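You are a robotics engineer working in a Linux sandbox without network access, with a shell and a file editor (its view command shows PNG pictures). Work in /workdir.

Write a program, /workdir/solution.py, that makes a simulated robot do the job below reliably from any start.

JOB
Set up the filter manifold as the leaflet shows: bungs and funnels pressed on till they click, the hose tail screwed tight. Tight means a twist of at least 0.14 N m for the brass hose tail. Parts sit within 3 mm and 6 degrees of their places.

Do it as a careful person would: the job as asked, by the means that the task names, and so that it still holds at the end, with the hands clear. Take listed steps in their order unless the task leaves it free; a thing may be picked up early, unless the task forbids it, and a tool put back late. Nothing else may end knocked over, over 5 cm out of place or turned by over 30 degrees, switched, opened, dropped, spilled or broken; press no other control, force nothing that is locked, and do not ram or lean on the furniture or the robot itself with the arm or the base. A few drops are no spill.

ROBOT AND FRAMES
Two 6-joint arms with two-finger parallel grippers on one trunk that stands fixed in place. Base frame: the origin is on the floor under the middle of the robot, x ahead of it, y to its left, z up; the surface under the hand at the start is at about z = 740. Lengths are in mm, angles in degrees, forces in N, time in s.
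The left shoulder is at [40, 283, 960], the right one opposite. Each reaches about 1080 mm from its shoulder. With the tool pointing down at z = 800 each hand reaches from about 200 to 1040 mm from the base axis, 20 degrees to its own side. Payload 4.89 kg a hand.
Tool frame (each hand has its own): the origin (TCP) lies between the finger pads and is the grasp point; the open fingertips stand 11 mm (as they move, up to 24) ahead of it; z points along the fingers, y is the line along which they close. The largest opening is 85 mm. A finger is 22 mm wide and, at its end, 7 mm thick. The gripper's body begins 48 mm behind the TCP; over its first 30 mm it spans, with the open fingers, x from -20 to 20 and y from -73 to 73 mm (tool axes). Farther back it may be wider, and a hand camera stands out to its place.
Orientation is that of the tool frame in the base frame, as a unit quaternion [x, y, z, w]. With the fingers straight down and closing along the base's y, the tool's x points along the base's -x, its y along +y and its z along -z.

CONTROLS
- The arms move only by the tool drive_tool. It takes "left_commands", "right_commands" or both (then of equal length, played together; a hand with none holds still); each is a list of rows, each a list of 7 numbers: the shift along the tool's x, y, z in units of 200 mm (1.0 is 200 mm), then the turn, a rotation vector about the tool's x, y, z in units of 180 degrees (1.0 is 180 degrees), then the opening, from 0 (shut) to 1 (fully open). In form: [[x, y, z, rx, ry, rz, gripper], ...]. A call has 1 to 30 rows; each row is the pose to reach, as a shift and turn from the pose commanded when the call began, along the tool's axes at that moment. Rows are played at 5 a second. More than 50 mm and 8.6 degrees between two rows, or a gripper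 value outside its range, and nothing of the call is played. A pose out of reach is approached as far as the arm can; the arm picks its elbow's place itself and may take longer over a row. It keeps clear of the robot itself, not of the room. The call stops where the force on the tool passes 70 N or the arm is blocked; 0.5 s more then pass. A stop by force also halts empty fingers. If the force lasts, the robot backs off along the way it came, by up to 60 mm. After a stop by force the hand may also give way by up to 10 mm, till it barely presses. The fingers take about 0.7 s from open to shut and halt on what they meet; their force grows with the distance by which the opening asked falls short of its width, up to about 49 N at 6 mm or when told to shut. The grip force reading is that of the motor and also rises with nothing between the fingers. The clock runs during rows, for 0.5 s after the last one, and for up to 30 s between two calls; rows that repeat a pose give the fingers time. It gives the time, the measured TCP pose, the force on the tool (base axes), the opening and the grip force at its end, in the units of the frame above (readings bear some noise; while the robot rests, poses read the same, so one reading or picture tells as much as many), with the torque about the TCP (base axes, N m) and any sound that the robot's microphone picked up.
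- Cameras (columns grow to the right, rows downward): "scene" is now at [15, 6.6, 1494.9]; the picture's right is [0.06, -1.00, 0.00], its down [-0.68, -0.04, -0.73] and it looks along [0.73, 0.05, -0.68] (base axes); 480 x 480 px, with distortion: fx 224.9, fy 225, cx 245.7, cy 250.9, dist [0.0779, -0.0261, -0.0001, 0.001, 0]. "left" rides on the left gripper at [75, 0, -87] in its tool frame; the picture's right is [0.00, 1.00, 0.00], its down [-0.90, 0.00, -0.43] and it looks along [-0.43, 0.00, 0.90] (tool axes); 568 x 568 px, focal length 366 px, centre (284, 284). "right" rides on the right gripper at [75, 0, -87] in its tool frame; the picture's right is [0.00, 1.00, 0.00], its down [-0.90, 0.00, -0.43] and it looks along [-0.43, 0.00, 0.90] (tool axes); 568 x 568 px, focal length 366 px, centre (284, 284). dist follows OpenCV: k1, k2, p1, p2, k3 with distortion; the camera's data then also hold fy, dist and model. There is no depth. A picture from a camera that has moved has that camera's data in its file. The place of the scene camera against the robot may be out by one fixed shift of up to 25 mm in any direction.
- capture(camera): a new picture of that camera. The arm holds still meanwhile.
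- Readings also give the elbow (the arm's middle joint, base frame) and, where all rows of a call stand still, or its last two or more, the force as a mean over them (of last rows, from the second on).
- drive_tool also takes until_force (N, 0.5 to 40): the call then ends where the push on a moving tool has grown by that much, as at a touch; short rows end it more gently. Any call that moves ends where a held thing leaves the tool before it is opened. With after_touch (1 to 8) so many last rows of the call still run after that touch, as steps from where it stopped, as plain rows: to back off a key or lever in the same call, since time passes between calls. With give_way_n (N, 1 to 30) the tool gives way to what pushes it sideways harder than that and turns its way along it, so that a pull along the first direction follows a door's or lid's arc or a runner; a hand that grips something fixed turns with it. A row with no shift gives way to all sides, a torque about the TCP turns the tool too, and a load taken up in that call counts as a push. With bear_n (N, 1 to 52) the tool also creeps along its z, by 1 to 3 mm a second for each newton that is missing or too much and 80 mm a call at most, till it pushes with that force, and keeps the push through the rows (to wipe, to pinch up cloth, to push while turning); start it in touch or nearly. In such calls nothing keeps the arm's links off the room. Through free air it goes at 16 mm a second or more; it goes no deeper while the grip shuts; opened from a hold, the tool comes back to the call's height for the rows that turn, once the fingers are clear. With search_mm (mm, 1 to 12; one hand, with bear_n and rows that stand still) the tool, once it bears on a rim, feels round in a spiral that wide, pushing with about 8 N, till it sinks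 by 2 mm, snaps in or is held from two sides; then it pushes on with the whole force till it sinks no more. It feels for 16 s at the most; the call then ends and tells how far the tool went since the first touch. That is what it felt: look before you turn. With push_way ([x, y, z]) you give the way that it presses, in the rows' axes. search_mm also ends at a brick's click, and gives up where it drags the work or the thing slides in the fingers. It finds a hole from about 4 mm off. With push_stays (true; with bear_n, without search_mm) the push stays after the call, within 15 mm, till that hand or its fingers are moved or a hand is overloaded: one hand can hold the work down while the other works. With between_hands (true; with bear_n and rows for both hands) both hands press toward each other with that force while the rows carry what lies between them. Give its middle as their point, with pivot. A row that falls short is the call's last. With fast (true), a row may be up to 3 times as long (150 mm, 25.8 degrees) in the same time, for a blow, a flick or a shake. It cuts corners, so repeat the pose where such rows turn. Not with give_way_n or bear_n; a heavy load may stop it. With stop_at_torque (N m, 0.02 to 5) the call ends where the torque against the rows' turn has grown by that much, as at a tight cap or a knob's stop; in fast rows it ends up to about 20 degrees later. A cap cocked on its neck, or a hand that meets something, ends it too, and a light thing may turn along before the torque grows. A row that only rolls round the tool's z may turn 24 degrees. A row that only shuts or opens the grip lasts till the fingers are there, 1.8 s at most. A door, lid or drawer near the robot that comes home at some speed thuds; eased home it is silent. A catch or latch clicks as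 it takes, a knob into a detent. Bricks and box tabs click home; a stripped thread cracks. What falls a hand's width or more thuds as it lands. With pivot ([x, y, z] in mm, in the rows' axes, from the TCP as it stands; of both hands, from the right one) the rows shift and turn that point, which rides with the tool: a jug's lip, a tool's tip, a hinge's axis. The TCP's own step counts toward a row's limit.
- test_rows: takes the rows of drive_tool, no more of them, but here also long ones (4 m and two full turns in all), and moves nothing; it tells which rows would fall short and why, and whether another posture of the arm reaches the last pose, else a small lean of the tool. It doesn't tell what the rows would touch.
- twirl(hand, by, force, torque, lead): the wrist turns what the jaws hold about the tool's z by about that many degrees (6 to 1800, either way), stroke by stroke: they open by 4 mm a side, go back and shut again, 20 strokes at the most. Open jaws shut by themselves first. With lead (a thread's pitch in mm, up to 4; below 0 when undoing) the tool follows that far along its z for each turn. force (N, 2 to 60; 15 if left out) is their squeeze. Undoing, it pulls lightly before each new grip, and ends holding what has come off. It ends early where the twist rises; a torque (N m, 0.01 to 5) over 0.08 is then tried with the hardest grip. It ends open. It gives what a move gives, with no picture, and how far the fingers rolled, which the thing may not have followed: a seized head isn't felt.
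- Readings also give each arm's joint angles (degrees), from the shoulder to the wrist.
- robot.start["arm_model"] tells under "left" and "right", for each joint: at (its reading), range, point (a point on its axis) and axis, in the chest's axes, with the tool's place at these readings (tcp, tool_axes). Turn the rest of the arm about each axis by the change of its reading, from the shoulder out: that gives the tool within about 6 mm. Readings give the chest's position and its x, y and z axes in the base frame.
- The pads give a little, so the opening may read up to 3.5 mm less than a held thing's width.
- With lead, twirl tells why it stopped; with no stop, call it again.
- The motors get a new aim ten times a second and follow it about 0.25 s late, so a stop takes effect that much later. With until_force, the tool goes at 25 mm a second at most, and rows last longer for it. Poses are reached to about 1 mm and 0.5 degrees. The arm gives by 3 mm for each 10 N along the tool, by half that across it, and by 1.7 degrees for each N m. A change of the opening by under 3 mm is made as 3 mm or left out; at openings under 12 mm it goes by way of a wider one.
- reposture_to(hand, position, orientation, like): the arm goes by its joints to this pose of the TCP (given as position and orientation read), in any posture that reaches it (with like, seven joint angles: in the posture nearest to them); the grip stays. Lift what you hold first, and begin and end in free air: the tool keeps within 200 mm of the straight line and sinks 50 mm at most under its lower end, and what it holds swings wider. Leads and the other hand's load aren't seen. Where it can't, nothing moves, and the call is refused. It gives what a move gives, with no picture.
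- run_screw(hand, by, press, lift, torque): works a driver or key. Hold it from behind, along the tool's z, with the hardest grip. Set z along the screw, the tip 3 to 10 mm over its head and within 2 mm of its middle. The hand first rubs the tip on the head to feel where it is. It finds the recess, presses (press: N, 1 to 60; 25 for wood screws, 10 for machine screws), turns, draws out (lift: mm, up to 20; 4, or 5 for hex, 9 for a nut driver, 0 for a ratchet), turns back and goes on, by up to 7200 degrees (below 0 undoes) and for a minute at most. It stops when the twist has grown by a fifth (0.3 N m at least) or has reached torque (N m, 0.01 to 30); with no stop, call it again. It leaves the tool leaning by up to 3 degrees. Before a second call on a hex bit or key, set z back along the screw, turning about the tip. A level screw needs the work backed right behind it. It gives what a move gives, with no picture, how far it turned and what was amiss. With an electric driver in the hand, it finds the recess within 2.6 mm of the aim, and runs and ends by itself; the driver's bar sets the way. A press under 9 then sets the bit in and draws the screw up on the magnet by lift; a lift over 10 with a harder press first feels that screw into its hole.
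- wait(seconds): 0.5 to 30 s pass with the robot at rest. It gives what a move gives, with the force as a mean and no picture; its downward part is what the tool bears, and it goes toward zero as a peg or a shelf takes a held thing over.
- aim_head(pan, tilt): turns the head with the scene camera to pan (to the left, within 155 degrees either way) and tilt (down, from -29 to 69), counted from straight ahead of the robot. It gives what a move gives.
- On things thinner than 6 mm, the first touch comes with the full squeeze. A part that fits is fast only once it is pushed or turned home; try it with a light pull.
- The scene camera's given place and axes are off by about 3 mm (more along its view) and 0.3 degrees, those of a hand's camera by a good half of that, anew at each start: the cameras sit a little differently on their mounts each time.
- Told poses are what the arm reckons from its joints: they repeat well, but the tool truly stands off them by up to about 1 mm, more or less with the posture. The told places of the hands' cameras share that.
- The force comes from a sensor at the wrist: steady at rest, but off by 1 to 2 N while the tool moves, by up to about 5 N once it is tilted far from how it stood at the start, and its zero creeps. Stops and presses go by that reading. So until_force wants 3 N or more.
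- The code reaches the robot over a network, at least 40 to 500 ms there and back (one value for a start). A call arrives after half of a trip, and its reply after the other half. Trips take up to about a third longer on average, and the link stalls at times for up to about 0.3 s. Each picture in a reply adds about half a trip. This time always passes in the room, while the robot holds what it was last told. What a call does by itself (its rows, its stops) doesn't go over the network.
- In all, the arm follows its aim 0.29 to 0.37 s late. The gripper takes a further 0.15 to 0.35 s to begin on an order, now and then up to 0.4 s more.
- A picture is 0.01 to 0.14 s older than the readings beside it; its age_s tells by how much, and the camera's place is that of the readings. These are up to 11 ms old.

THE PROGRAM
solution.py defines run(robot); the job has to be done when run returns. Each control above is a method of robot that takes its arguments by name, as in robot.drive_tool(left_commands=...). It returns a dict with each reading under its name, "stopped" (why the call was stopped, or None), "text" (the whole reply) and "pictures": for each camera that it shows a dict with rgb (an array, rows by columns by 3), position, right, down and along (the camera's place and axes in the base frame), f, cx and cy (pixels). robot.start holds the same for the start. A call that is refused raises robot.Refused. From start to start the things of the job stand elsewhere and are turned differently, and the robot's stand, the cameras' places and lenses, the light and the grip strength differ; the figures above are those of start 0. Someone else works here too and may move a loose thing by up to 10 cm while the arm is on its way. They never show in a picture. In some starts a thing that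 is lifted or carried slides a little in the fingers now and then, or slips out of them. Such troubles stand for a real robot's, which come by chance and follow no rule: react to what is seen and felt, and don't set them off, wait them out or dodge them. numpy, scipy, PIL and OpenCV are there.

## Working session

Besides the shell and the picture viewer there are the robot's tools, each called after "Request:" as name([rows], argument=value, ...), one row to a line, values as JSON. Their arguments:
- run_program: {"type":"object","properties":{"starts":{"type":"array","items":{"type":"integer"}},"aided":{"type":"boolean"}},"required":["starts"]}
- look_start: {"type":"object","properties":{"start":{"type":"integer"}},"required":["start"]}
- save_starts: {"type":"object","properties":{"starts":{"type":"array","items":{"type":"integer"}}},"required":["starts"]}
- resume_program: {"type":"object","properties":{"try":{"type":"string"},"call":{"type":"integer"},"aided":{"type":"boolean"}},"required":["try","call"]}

Start 0 reads:
time_s: 0.0
left_position: [644.7, 197.9, 1072.9]
left_orientation: [0.001, 1.0, 0.0, 0.0]
left_wrist_force: [0.0, 0.0, 0.0]
left_ft_torque: [0.0, 0.0, 0.0]
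left_opening: 85.2
left_grasp_force: 0.1
left_joint angles: [8.4, 16.7, 0.0, 80.9, 97.6, 90.0, 8.4]
left_elbow: [180.0, 395.0, 1367.1]
right_position: [592.7, -376.0, 1057.8]
right_orientation: [0.0, 1.0, -0.002, 0.0]
right_wrist_force: [0.0, 0.0, 0.0]
right_ft_torque: [0.0, 0.0, 0.0]
right_opening: 85.2
right_grasp_force: 0.1
right_joint angles: [-9.7, 4.7, 0.0, 97.7, 102.4, 90.1, -9.8]
right_elbow: [95.2, -419.1, 1384.0]
chest position: [0.0, 0.0, 959.9]
chest axes: [[1.0, -0.0002, 0.0], [0.0002, 1.0, 0.0], [0.0, 0.0, 1.0]]
head pan, tilt: [3.7, 43.0]
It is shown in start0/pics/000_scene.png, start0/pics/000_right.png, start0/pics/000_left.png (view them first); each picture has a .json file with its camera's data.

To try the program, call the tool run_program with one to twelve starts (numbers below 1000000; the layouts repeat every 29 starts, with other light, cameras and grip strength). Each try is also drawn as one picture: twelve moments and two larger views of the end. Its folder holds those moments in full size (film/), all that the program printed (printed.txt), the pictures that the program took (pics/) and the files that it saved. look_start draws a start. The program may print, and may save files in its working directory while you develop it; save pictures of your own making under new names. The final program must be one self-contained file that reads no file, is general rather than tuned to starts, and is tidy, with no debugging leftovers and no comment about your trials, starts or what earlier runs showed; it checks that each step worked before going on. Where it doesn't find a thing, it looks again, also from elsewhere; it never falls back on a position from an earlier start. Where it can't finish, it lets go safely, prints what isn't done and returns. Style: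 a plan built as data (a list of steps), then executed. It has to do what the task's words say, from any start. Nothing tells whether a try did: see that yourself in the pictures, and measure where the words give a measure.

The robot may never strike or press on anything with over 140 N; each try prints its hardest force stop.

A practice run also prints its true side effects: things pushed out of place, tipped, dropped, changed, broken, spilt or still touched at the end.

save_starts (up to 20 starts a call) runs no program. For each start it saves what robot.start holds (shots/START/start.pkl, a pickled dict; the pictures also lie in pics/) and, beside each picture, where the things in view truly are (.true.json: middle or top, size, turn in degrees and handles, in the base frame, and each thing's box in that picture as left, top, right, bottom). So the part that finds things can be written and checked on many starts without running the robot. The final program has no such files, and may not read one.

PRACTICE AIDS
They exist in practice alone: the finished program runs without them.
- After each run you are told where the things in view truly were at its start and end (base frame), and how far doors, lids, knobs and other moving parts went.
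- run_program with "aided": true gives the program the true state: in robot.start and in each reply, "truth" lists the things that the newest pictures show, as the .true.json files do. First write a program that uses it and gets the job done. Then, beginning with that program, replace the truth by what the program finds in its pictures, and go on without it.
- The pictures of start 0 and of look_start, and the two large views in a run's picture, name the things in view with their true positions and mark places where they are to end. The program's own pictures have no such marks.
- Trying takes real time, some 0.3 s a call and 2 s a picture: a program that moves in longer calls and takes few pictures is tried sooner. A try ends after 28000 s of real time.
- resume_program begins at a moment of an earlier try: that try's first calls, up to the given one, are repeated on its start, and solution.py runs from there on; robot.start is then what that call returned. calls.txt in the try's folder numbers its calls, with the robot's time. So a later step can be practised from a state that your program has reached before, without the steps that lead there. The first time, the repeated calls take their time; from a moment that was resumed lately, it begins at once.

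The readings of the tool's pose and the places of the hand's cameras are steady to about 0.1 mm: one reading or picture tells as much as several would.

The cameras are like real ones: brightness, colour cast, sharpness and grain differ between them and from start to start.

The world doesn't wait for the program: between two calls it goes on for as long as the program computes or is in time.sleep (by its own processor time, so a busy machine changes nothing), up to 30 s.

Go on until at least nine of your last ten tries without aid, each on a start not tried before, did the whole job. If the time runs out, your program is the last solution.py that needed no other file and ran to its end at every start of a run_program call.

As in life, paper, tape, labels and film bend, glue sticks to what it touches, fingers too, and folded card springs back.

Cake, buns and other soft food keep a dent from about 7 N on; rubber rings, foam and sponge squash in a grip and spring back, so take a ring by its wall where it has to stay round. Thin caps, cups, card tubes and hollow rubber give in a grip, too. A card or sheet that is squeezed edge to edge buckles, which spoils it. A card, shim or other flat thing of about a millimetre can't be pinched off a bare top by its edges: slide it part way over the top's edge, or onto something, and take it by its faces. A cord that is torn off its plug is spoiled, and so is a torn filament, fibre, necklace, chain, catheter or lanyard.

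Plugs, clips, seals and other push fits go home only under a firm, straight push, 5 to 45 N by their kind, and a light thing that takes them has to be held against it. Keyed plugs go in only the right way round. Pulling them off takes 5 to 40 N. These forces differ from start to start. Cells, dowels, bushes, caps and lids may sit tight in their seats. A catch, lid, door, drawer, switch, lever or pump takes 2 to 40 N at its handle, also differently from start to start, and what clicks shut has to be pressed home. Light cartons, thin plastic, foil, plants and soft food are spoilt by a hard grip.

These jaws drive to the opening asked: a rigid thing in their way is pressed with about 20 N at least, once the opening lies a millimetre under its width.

```bash
cd /workdir; ls -laR . | head -50; cat start0/pics/*.json; nproc; free -g; python3 -c "import cv2, scipy, numpy, sys; print(cv2.__version__, scipy.__version__, numpy.__version__, sys.version)"
```

```text
.:
total 16
drwxr-xr-x  4 agent agent 4096 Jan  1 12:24 .
drwxr-xr-x 22 root  root  4096 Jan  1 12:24 ..
drwxr-xr-x  2 agent agent 4096 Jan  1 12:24 pics
drwxr-xr-x  3 agent agent 4096 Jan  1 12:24 start0

./pics:
total 8
drwxr-xr-x 2 agent agent 4096 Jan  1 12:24 .
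drwxr-xr-x 4 agent agent 4096 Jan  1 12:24 ..

./start0:
total 12
drwxr-xr-x 3 agent agent 4096 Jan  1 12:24 .
drwxr-xr-x 4 agent agent 4096 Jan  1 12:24 ..
drwxr-xr-x 2 agent agent 4096 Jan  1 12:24 pics

./start0/pics:
total 1128
drwxr-xr-x 2 agent agent   4096 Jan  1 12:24 .
drwxr-xr-x 3 agent agent   4096 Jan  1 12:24 ..
-rw-r--r-- 1 agent agent    195 Jan  1  1970 000_left.json
-rw-r--r-- 1 agent agent 417755 Jan  1  1970 000_left.png
-rw-r--r-- 1 agent agent    196 Jan  1  1970 000_right.json
-rw-r--r-- 1 agent agent 341134 Jan  1  1970 000_right.png
-rw-r--r-- 1 agent agent    269 Jan  1  1970 000_scene.json
-rw-r--r-- 1 agent agent 371802 Jan  1  1970 000_scene.png
{"position": [568.8, 197.9, 1160.6], "right": [0.0007, 1.0, -0.0005], "down": [0.9035, -0.0004, 0.4285], "along": [0.4285, -0.0008, -0.9035], "f": 366.5, "cx": 284.0, "cy": 284.0, "age_s": 0.035}{"position": [518.0, -375.7, 1144.4], "right": [-0.0003, 1.0, -0.0029], "down": [0.9031, 0.0015, 0.4294], "along": [0.4294, -0.0024, -0.9031], "f": 366.5, "cx": 284.0, "cy": 284.0, "age_s": 0.027}{"position": [15.0, 6.6, 1494.9], "right": [0.0644, -0.9979, 0.0], "down": [-0.6804, -0.0439, -0.7315], "along": [0.73, 0.0471, -0.6819], "f": 224.9, "cx": 245.7, "cy": 250.9, "fy": 225.0, "dist": [0.0779, -0.0261, -0.0001, 0.001, 0], "model": "radial", "age_s": 0.039}2
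               total        used        free      shared  buff/cache   available
Mem:               3           0           3           0           0           3
Swap:              0           0           0
4.12.0 1.16.1 2.3.5 3.13.15 (main, Aug  5 2026, 12:25:43) [GCC 15.3.0]
```

View /workdir/start0/pics/000_scene.png

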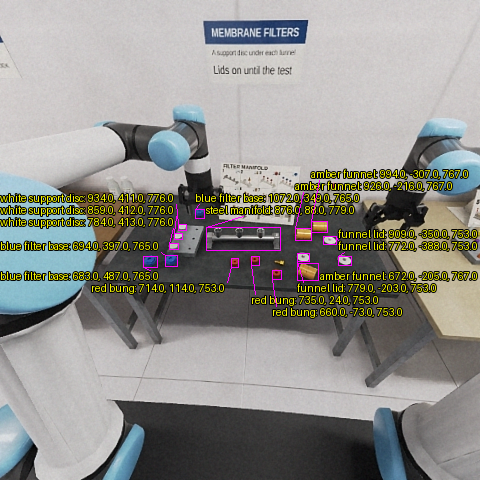

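View /workdir/start0/pics/000_right.png

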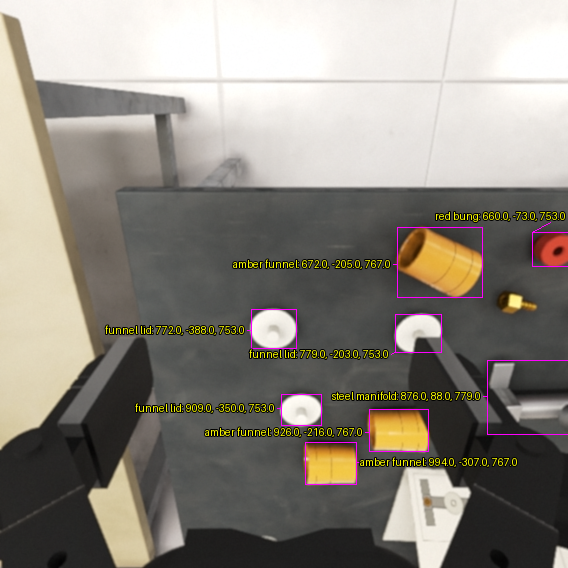

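View /workdir/start0/pics/000_left.png

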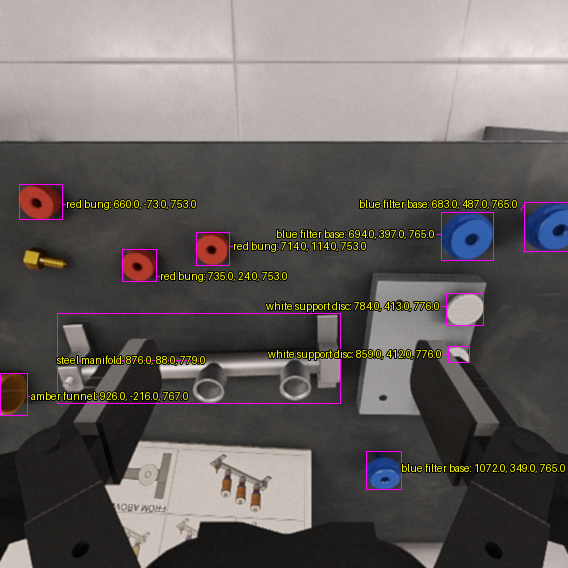

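Request:
save_starts(starts=[0,1,2,3,4,5,6,7,8,9,10,11])

```text
shots/0: start.pkl, pics/000_scene.true.json, pics/000_right.true.json, pics/000_left.true.json
shots/1: start.pkl, pics/000_scene.true.json, pics/000_right.true.json, pics/000_left.true.json
shots/2: start.pkl, pics/000_scene.true.json, pics/000_right.true.json, pics/000_left.true.json
shots/3: start.pkl, pics/000_scene.true.json, pics/000_right.true.json, pics/000_left.true.json
shots/4: start.pkl, pics/000_scene.true.json, pics/000_right.true.json, pics/000_left.true.json
shots/5: start.pkl, pics/000_scene.true.json, pics/000_right.true.json, pics/000_left.true.json
shots/6: start.pkl, pics/000_scene.true.json, pics/000_right.true.json, pics/000_left.true.json
shots/7: start.pkl, pics/000_scene.true.json, pics/000_right.true.json, pics/000_left.true.json
shots/8: start.pkl, pics/000_scene.true.json, pics/000_right.true.json, pics/000_left.true.json
shots/9: start.pkl, pics/000_scene.true.json, pics/000_right.true.json, pics/000_left.true.json
shots/10: start.pkl, pics/000_scene.true.json, pics/000_right.true.json, pics/000_left.true.json
shots/11: start.pkl, pics/000_scene.true.json, pics/000_right.true.json, pics/000_left.true.json
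```

Request:
look_start(start=1)

```text
time_s: 0.0
left_position: [552.9, 91.5, 1020.3]
left_orientation: [0.0, 1.0, 0.0, 0.0]
left_wrist_force: [0.0, 0.0, 0.0]
left_ft_torque: [0.0, 0.0, 0.0]
left_opening: 85.2
left_grasp_force: 0.1
left_joint angles: [20.6, 13.7, 0.0, 92.7, 106.4, 90.0, 20.6]
left_elbow: [152.1, 378.1, 1373.0]
right_position: [600.4, -339.2, 1010.0]
right_orientation: [-0.001, 1.0, 0.0, 0.001]
right_wrist_force: [0.0, 0.0, 0.0]
right_ft_torque: [0.0, 0.0, 0.0]
right_opening: 85.2
right_grasp_force: 0.0
right_joint angles: [-5.7, 8.0, 0.0, 101.2, 109.3, 90.0, -5.8]
right_elbow: [119.0, -419.3, 1380.9]
chest position: [-0.2, 0.0, 960.0]
chest axes: [[1.0, -0.0002, 0.0], [0.0002, 1.0, 0.0], [0.0, 0.0, 1.0]]
head pan, tilt: [6.1, 54.6]
pictures: runs/002_start1/pics/000_scene.png, runs/002_start1/pics/000_right.png, runs/002_start1/pics/000_left.png
```

```bash
cd /workdir; ls shots/0 shots/0/pics; cat shots/0/pics/*.true.json; python3 -c "
import pickle
d=pickle.load(open('shots/0/start.pkl','rb'))
for k,v in d.items():
    if k=='pictures':
        for c,p in v.items(): print(c,{a:(b if a!='rgb' else b.shape) for a,b in p.items()})
    else: print(k,v)
"
```

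```text
shots/0:
pics
start.pkl

shots/0/pics:
000_left.json
000_left.png
000_left.true.json
000_right.json
000_right.png
000_right.true.json
000_scene.json
000_scene.png
000_scene.true.json
{"time_s": 0.0, "things": [{"name": "steel manifold", "centre": [876.0, 88.0, 779.0], "size": [361.0, 120.0, 78.0], "yaw": -87.0, "tilt": 0, "foot_top_z": [740.0, 818.0], "box": [57, 313, 340, 403]}, {"name": "blue filter base", "centre": [694.0, 397.0, 765.0], "size": [52.0, 52.0, 50.0], "yaw": 48.0, "tilt": 0, "foot_top_z": [740.0, 790.0], "box": [441, 212, 493, 260]}, {"name": "white support disc", "centre": [784.0, 413.0, 776.0], "size": [42.0, 42.0, 11.0], "yaw": -91.0, "tilt": 0, "foot_top_z": [771.0, 782.0], "box": [446, 293, 483, 325]}, {"name": "funnel lid", "centre": [772.0, -388.0, 753.0], "size": [57.0, 57.0, 26.0], "yaw": -123.0, "tilt": 0, "foot_top_z": [740.0, 766.0]}, {"name": "blue filter base", "centre": [683.0, 487.0, 765.0], "size": [52.0, 52.0, 50.0], "yaw": -50.0, "tilt": 0, "foot_top_z": [740.0, 790.0], "box": [524, 202, 568, 251]}, {"name": "white support disc", "centre": [859.0, 412.0, 776.0], "size": [42.0, 42.0, 11.0], "yaw": -91.0, "tilt": 0, "foot_top_z": [771.0, 782.0], "box": [448, 346, 469, 362]}, {"name": "funnel lid", "centre": [779.0, -203.0, 753.0], "size": [57.0, 57.0, 26.0], "yaw": -156.0, "tilt": 0, "foot_top_z": [740.0, 766.0]}, {"name": "blue filter base", "centre": [1072.0, 349.0, 765.0], "size": [52.0, 52.0, 50.0], "yaw": -131.0, "tilt": 0, "foot_top_z": [740.0, 790.0], "box": [366, 451, 401, 489]}, {"name": "white support disc", "centre": [934.0, 411.0, 776.0], "size": [42.0, 42.0, 11.0], "yaw": -91.0, "tilt": 0, "foot_top_z": [771.0, 782.0]}, {"name": "funnel lid", "centre": [909.0, -350.0, 753.0], "size": [57.0, 57.0, 26.0], "yaw": -20.0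, "tilt": 0, "foot_top_z": [740.0, 766.0]}, {"name": "red bung", "centre": [714.0, 114.0, 753.0], "size": [36.0, 36.0, 26.0], "yaw": 111.0, "tilt": 0, "foot_top_z": [740.0, 766.0], "box": [196, 232, 229, 265]}, {"name": "amber funnel", "centre": [672.0, -205.0, 767.0], "size": [56.0, 56.0, 68.0], "yaw": -115.0, "tilt": 88, "foot_top_z": [738.0, 796.0]}, {"name": "red bung", "centre": [735.0, 24.0, 753.0], "size": [36.0, 36.0, 26.0], "yaw": -131.0, "tilt": 0, "foot_top_z": [740.0, 766.0], "box": [122, 249, 156, 281]}, {"name": "amber funnel", "centre": [926.0, -216.0, 767.0], "size": [56.0, 56.0, 68.0], "yaw": -89.0, "tilt": 88, "foot_top_z": [738.0, 796.0], "box": [0, 373, 27, 415]}, {"name": "red bung", "centre": [660.0, -73.0, 753.0], "size": [36.0, 36.0, 26.0], "yaw": -70.0, "tilt": 0, "foot_top_z": [740.0, 766.0], "box": [19, 184, 62, 219]}, {"name": "amber funnel", "centre": [994.0, -307.0, 767.0], "size": [56.0, 56.0, 68.0], "yaw": 87.0, "tilt": 88, "foot_top_z": [738.0, 796.0]}]}{"time_s": 0.0, "things": [{"name": "steel manifold", "centre": [876.0, 88.0, 779.0], "size": [361.0, 120.0, 78.0], "yaw": -87.0, "tilt": 0, "foot_top_z": [740.0, 818.0], "box": [487, 360, 568, 434]}, {"name": "blue filter base", "centre": [694.0, 397.0, 765.0], "size": [52.0, 52.0, 50.0], "yaw": 48.0, "tilt": 0, "foot_top_z": [740.0, 790.0]}, {"name": "white support disc", "centre": [784.0, 413.0, 776.0], "size": [42.0, 42.0, 11.0], "yaw": -91.0, "tilt": 0, "foot_top_z": [771.0, 782.0]}, {"name": "funnel lid", "centre": [772.0, -388.0, 753.0], "size": [57.0, 57.0, 26.0], "yaw": -123.0, "tilt": 0, "foot_top_z": [740.0, 766.0], "box": [251, 309, 296, 348]}, {"name": "blue filter base", "centre": [683.0, 487.0, 765.0], "size": [52.0, 52.0, 50.0], "yaw": -50.0, "tilt": 0, "foot_top_z": [740.0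, 790.0]}, {"name": "white support disc", "centre": [859.0, 412.0, 776.0], "size": [42.0, 42.0, 11.0], "yaw": -91.0, "tilt": 0, "foot_top_z": [771.0, 782.0]}, {"name": "funnel lid", "centre": [779.0, -203.0, 753.0], "size": [57.0, 57.0, 26.0], "yaw": -156.0, "tilt": 0, "foot_top_z": [740.0, 766.0], "box": [395, 314, 441, 352]}, {"name": "blue filter base", "centre": [1072.0, 349.0, 765.0], "size": [52.0, 52.0, 50.0], "yaw": -131.0, "tilt": 0, "foot_top_z": [740.0, 790.0]}, {"name": "white support disc", "centre": [934.0, 411.0, 776.0], "size": [42.0, 42.0, 11.0], "yaw": -91.0, "tilt": 0, "foot_top_z": [771.0, 782.0]}, {"name": "funnel lid", "centre": [909.0, -350.0, 753.0], "size": [57.0, 57.0, 26.0], "yaw": -20.0, "tilt": 0, "foot_top_z": [740.0, 766.0], "box": [281, 394, 321, 425]}, {"name": "red bung", "centre": [714.0, 114.0, 753.0], "size": [36.0, 36.0, 26.0], "yaw": 111.0, "tilt": 0, "foot_top_z": [740.0, 766.0]}, {"name": "amber funnel", "centre": [672.0, -205.0, 767.0], "size": [56.0, 56.0, 68.0], "yaw": -115.0, "tilt": 88, "foot_top_z": [738.0, 796.0], "box": [397, 227, 482, 297]}, {"name": "red bung", "centre": [735.0, 24.0, 753.0], "size": [36.0, 36.0, 26.0], "yaw": -131.0, "tilt": 0, "foot_top_z": [740.0, 766.0]}, {"name": "amber funnel", "centre": [926.0, -216.0, 767.0], "size": [56.0, 56.0, 68.0], "yaw": -89.0, "tilt": 88, "foot_top_z": [738.0, 796.0], "box": [369, 409, 428, 451]}, {"name": "red bung", "centre": [660.0, -73.0, 753.0], "size": [36.0, 36.0, 26.0], "yaw": -70.0, "tilt": 0, "foot_top_z": [740.0, 766.0], "box": [532, 232, 568, 266]}, {"name": "amber funnel", "centre": [994.0, -307.0, 767.0], "size": [56.0, 56.0, 68.0], "yaw": 87.0, "tilt": 88, "foot_top_z": [738.0, 796.0], "box": [305, 442, 356, 484]}]}{"time_s": 0.0, "things": [{"name": "steel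 manifold", "centre": [876.0, 88.0, 779.0], "size": [361.0, 120.0, 78.0], "yaw": -87.0, "tilt": 0, "foot_top_z": [740.0, 818.0], "box": [206, 227, 280, 250]}, {"name": "blue filter base", "centre": [694.0, 397.0, 765.0], "size": [52.0, 52.0, 50.0], "yaw": 48.0, "tilt": 0, "foot_top_z": [740.0, 790.0], "box": [165, 255, 177, 266]}, {"name": "white support disc", "centre": [784.0, 413.0, 776.0], "size": [42.0, 42.0, 11.0], "yaw": -91.0, "tilt": 0, "foot_top_z": [771.0, 782.0], "box": [169, 243, 178, 249]}, {"name": "funnel lid", "centre": [772.0, -388.0, 753.0], "size": [57.0, 57.0, 26.0], "yaw": -123.0, "tilt": 0, "foot_top_z": [740.0, 766.0], "box": [338, 256, 351, 265]}, {"name": "blue filter base", "centre": [683.0, 487.0, 765.0], "size": [52.0, 52.0, 50.0], "yaw": -50.0, "tilt": 0, "foot_top_z": [740.0, 790.0], "box": [143, 256, 157, 267]}, {"name": "white support disc", "centre": [859.0, 412.0, 776.0], "size": [42.0, 42.0, 11.0], "yaw": -91.0, "tilt": 0, "foot_top_z": [771.0, 782.0], "box": [174, 233, 182, 239]}, {"name": "funnel lid", "centre": [779.0, -203.0, 753.0], "size": [57.0, 57.0, 26.0], "yaw": -156.0, "tilt": 0, "foot_top_z": [740.0, 766.0], "box": [297, 253, 309, 261]}, {"name": "blue filter base", "centre": [1072.0, 349.0, 765.0], "size": [52.0, 52.0, 50.0], "yaw": -131.0, "tilt": 0, "foot_top_z": [740.0, 790.0], "box": [195, 209, 204, 218]}, {"name": "white support disc", "centre": [934.0, 411.0, 776.0], "size": [42.0, 42.0, 11.0], "yaw": -91.0, "tilt": 0, "foot_top_z": [771.0, 782.0], "box": [178, 224, 186, 230]}, {"name": "funnel lid", "centre": [909.0, -350.0, 753.0], "size": [57.0, 57.0, 26.0], "yaw": -20.0, "tilt": 0, "foot_top_z": [740.0, 766.0], "box": [323, 236, 336, 244]}, {"name": "red bung", "centre": [714.0, 114.0, 753.0], "size": [36.0, 36.0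, 26.0], "yaw": 111.0, "tilt": 0, "foot_top_z": [740.0, 766.0], "box": [231, 258, 238, 267]}, {"name": "amber funnel", "centre": [672.0, -205.0, 767.0], "size": [56.0, 56.0, 68.0], "yaw": -115.0, "tilt": 88, "foot_top_z": [738.0, 796.0], "box": [297, 263, 318, 280]}, {"name": "red bung", "centre": [735.0, 24.0, 753.0], "size": [36.0, 36.0, 26.0], "yaw": -131.0, "tilt": 0, "foot_top_z": [740.0, 766.0], "box": [251, 256, 259, 265]}, {"name": "amber funnel", "centre": [926.0, -216.0, 767.0], "size": [56.0, 56.0, 68.0], "yaw": -89.0, "tilt": 88, "foot_top_z": [738.0, 796.0], "box": [295, 228, 311, 240]}, {"name": "red bung", "centre": [660.0, -73.0, 753.0], "size": [36.0, 36.0, 26.0], "yaw": -70.0, "tilt": 0, "foot_top_z": [740.0, 766.0], "box": [272, 270, 281, 279]}, {"name": "amber funnel", "centre": [994.0, -307.0, 767.0], "size": [56.0, 56.0, 68.0], "yaw": 87.0, "tilt": 88, "foot_top_z": [738.0, 796.0], "box": [311, 221, 327, 232]}]}stopped None
text time_s: 0.0
left_position: [644.7, 197.9, 1072.9]
left_orientation: [0.001, 1.0, 0.0, 0.0]
left_wrist_force: [0.0, 0.0, 0.0]
left_ft_torque: [0.0, 0.0, 0.0]
left_opening: 85.2
left_grasp_force: 0.1
left_joint angles: [8.4, 16.7, 0.0, 80.9, 97.6, 90.0, 8.4]
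left_elbow: [180.0, 395.0, 1367.1]
right_position: [592.7, -376.0, 1057.8]
right_orientation: [0.0, 1.0, -0.002, 0.0]
right_wrist_force: [0.0, 0.0, 0.0]
right_ft_torque: [0.0, 0.0, 0.0]
right_opening: 85.2
right_grasp_force: 0.1
right_joint angles: [-9.7, 4.7, 0.0, 97.7, 102.4, 90.1, -9.8]
right_elbow: [95.2, -419.1, 1384.0]
chest position: [0.0, 0.0, 959.9]
chest axes: [[1.0, -0.0002, 0.0], [0.0002, 1.0, 0.0], [0.0, 0.0, 1.0]]
head pan, tilt: [3.7, 43.0]
time_s 0.0
left_position [644.7, 197.9, 1072.9]
left_orientation [0.001, 1.0, 0.0, 0.0]
left_wrist_force [0.0, 0.0, 0.0]
left_ft_torque [0.0, 0.0, 0.0]
left_opening 85.2
left_grasp_force 0.1
left_joint angles [8.4, 16.7, 0.0, 80.9, 97.6, 90.0, 8.4]
left_elbow [180.0, 395.0, 1367.1]
right_position [592.7, -376.0, 1057.8]
right_orientation [0.0, 1.0, -0.002, 0.0]
right_wrist_force [0.0, 0.0, 0.0]
right_ft_torque [0.0, 0.0, 0.0]
right_opening 85.2
right_grasp_force 0.1
right_joint angles [-9.7, 4.7, 0.0, 97.7, 102.4, 90.1, -9.8]
right_elbow [95.2, -419.1, 1384.0]
chest position [0.0, 0.0, 959.9]
chest axes [[1.0, -0.0002, 0.0], [0.0002, 1.0, 0.0], [0.0, 0.0, 1.0]]
head pan, tilt [3.7, 43.0]
scene {'position': array([  15. ,    6.6, 1494.9]), 'right': array([ 0.0644, -0.9979,  0.    ]), 'down': array([-0.6804, -0.0439, -0.7315]), 'along': array([ 0.73  ,  0.0471, -0.6819]), 'f': 224.9, 'cx': 245.7, 'cy': 250.9, 'fy': 225.0, 'dist': array([ 0.0779, -0.0261, -0.0001,  0.001 ,  0.    ]), 'model': 'radial', 'age_s': 0.039, 'rgb': (480, 480, 3)}
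right {'position': array([ 518. , -375.7, 1144.4]), 'right': array([-3.0e-04,  1.0e+00, -2.9e-03]), 'down': array([0.9031, 0.0015, 0.4294]), 'along': array([ 0.4294, -0.0024, -0.9031]), 'f': 366.5, 'cx': 284.0, 'cy': 284.0, 'age_s': 0.027, 'rgb': (568, 568, 3)}
left {'position': array([ 568.8,  197.9, 1160.6]), 'right': array([ 7.e-04,  1.e+00, -5.e-04]), 'down': array([ 9.035e-01, -4.000e-04,  4.285e-01]), 'along': array([ 4.285e-01, -8.000e-04, -9.035e-01]), 'f': 366.5, 'cx': 284.0, 'cy': 284.0, 'age_s': 0.035, 'rgb': (568, 568, 3)}
arm_model {'left': {'at': [8.4, 16.74, 0.0, 80.87, 97.57, 89.97, 8.36], 'range': [[-170.0, 170.0], [-95.0, 112.0], [0.0, 0.0], [2.0, 164.0], [-66.0, 273.0], [-170.0, 170.0], [-175.0, 175.0]], 'point': [[60.0, 420.0, 0.0], [39.8, 283.5, 0.0], [39.8, 283.5, 0.0], [180.1, 395.2, 407.0], [564.5, 338.4, 355.0], [545.9, 212.8, 355.0], [644.7, 198.1, 255.0]], 'axis': [[0.0, 0.0, -1.0], [0.1461, 0.9893, 0.0], [0.0, 0.0, 0.0], [0.1461, 0.9893, 0.0], [-0.1461, -0.9893, 0.0], [0.9893, -0.1461, -0.0007], [0.0008, 0.0004, 1.0]], 'slides': [False, False, False, False, False, False, False], 'tcp': [644.6, 198.1, 112.9], 'tool_axes': [[-1.0, 0.0007, 0.0008], [0.0007, 1.0, -0.0004], [-0.0008, -0.0004, -1.0]]}, 'right': {'at': [-9.7, 4.69, 0.0, 97.67, 102.4, 90.15, -9.76], 'range': [[-170.0, 170.0], [-95.0, 112.0], [0.0, 0.0], [2.0, 164.0], [-66.0, 273.0], [-170.0, 170.0], [-175.0, 175.0]], 'point': [[60.0, -420.0, 0.0], [83.2, -284.0, 0.0], [83.2, -284.0, 0.0], [95.4, -419.0, 423.6], [472.9, -483.4, 339.6], [494.3, -358.3, 339.6], [592.9, -375.4, 239.7]], 'axis': [[0.0, 0.0, 1.0], [0.1684, 0.9857, 0.0], [0.0, 0.0, 0.0], [0.1684, 0.9857, 0.0], [-0.1684, -0.9857, 0.0], [-0.9857, 0.1684, -0.0007], [0.0002, -0.0027, -1.0]], 'slides': [False, False, False, False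, False, False, False], 'tcp': [592.9, -375.7, 97.7], 'tool_axes': [[-1.0, -0.0011, -0.0002], [-0.0011, 1.0, -0.0027], [0.0002, -0.0027, -1.0]]}}
```

View /workdir/runs/002_start1/pics/000_scene.png

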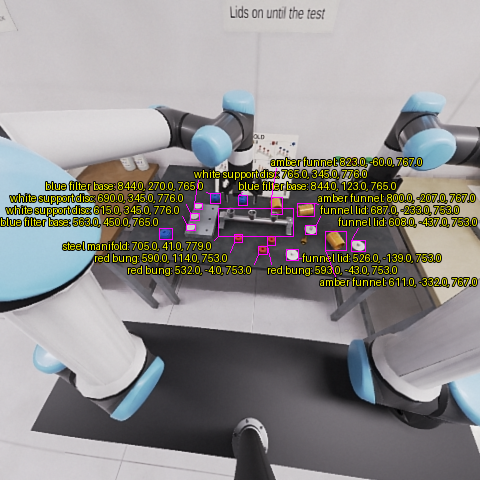

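Request:
save_starts(starts=[12,13,14,15,16,17,18,19,20,21,22,23,24,25,26,27,28])

```text
shots/12: start.pkl, pics/000_scene.true.json, pics/000_right.true.json, pics/000_left.true.json
shots/13: start.pkl, pics/000_scene.true.json, pics/000_right.true.json, pics/000_left.true.json
shots/14: start.pkl, pics/000_scene.true.json, pics/000_right.true.json, pics/000_left.true.json
shots/15: start.pkl, pics/000_scene.true.json, pics/000_right.true.json, pics/000_left.true.json
shots/16: start.pkl, pics/000_scene.true.json, pics/000_right.true.json, pics/000_left.true.json
shots/17: start.pkl, pics/000_scene.true.json, pics/000_right.true.json, pics/000_left.true.json
shots/18: start.pkl, pics/000_scene.true.json, pics/000_right.true.json, pics/000_left.true.json
shots/19: start.pkl, pics/000_scene.true.json, pics/000_right.true.json, pics/000_left.true.json
shots/20: start.pkl, pics/000_scene.true.json, pics/000_right.true.json, pics/000_left.true.json
shots/21: start.pkl, pics/000_scene.true.json, pics/000_right.true.json, pics/000_left.true.json
shots/22: start.pkl, pics/000_scene.true.json, pics/000_right.true.json, pics/000_left.true.json
shots/23: start.pkl, pics/000_scene.true.json, pics/000_right.true.json, pics/000_left.true.json
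shots/24: start.pkl, pics/000_scene.true.json, pics/000_right.true.json, pics/000_left.true.json
shots/25: start.pkl, pics/000_scene.true.json, pics/000_right.true.json, pics/000_left.true.json
shots/26: start.pkl, pics/000_scene.true.json, pics/000_right.true.json, pics/000_left.true.json
shots/27: start.pkl, pics/000_scene.true.json, pics/000_right.true.json, pics/000_left.true.json
shots/28: start.pkl, pics/000_scene.true.json, pics/000_right.true.json, pics/000_left.true.json
```

```bash
cd /workdir; mkdir -p tmp; cat > tmp/mont.py <<'E'
import pickle,cv2,numpy as np
ims=[]
for s in range(12):
    d=pickle.load(open(f'shots/{s}/start.pkl','rb'))
    ims.append(d['pictures']['scene']['rgb'][:,:,::-1])
m=np.vstack([np.hstack(ims[i*4:i*4+4]) for i in range(3)])
cv2.imwrite('tmp/m.png',m)
E
python3 tmp/mont.py
```

```text
(no output)
```

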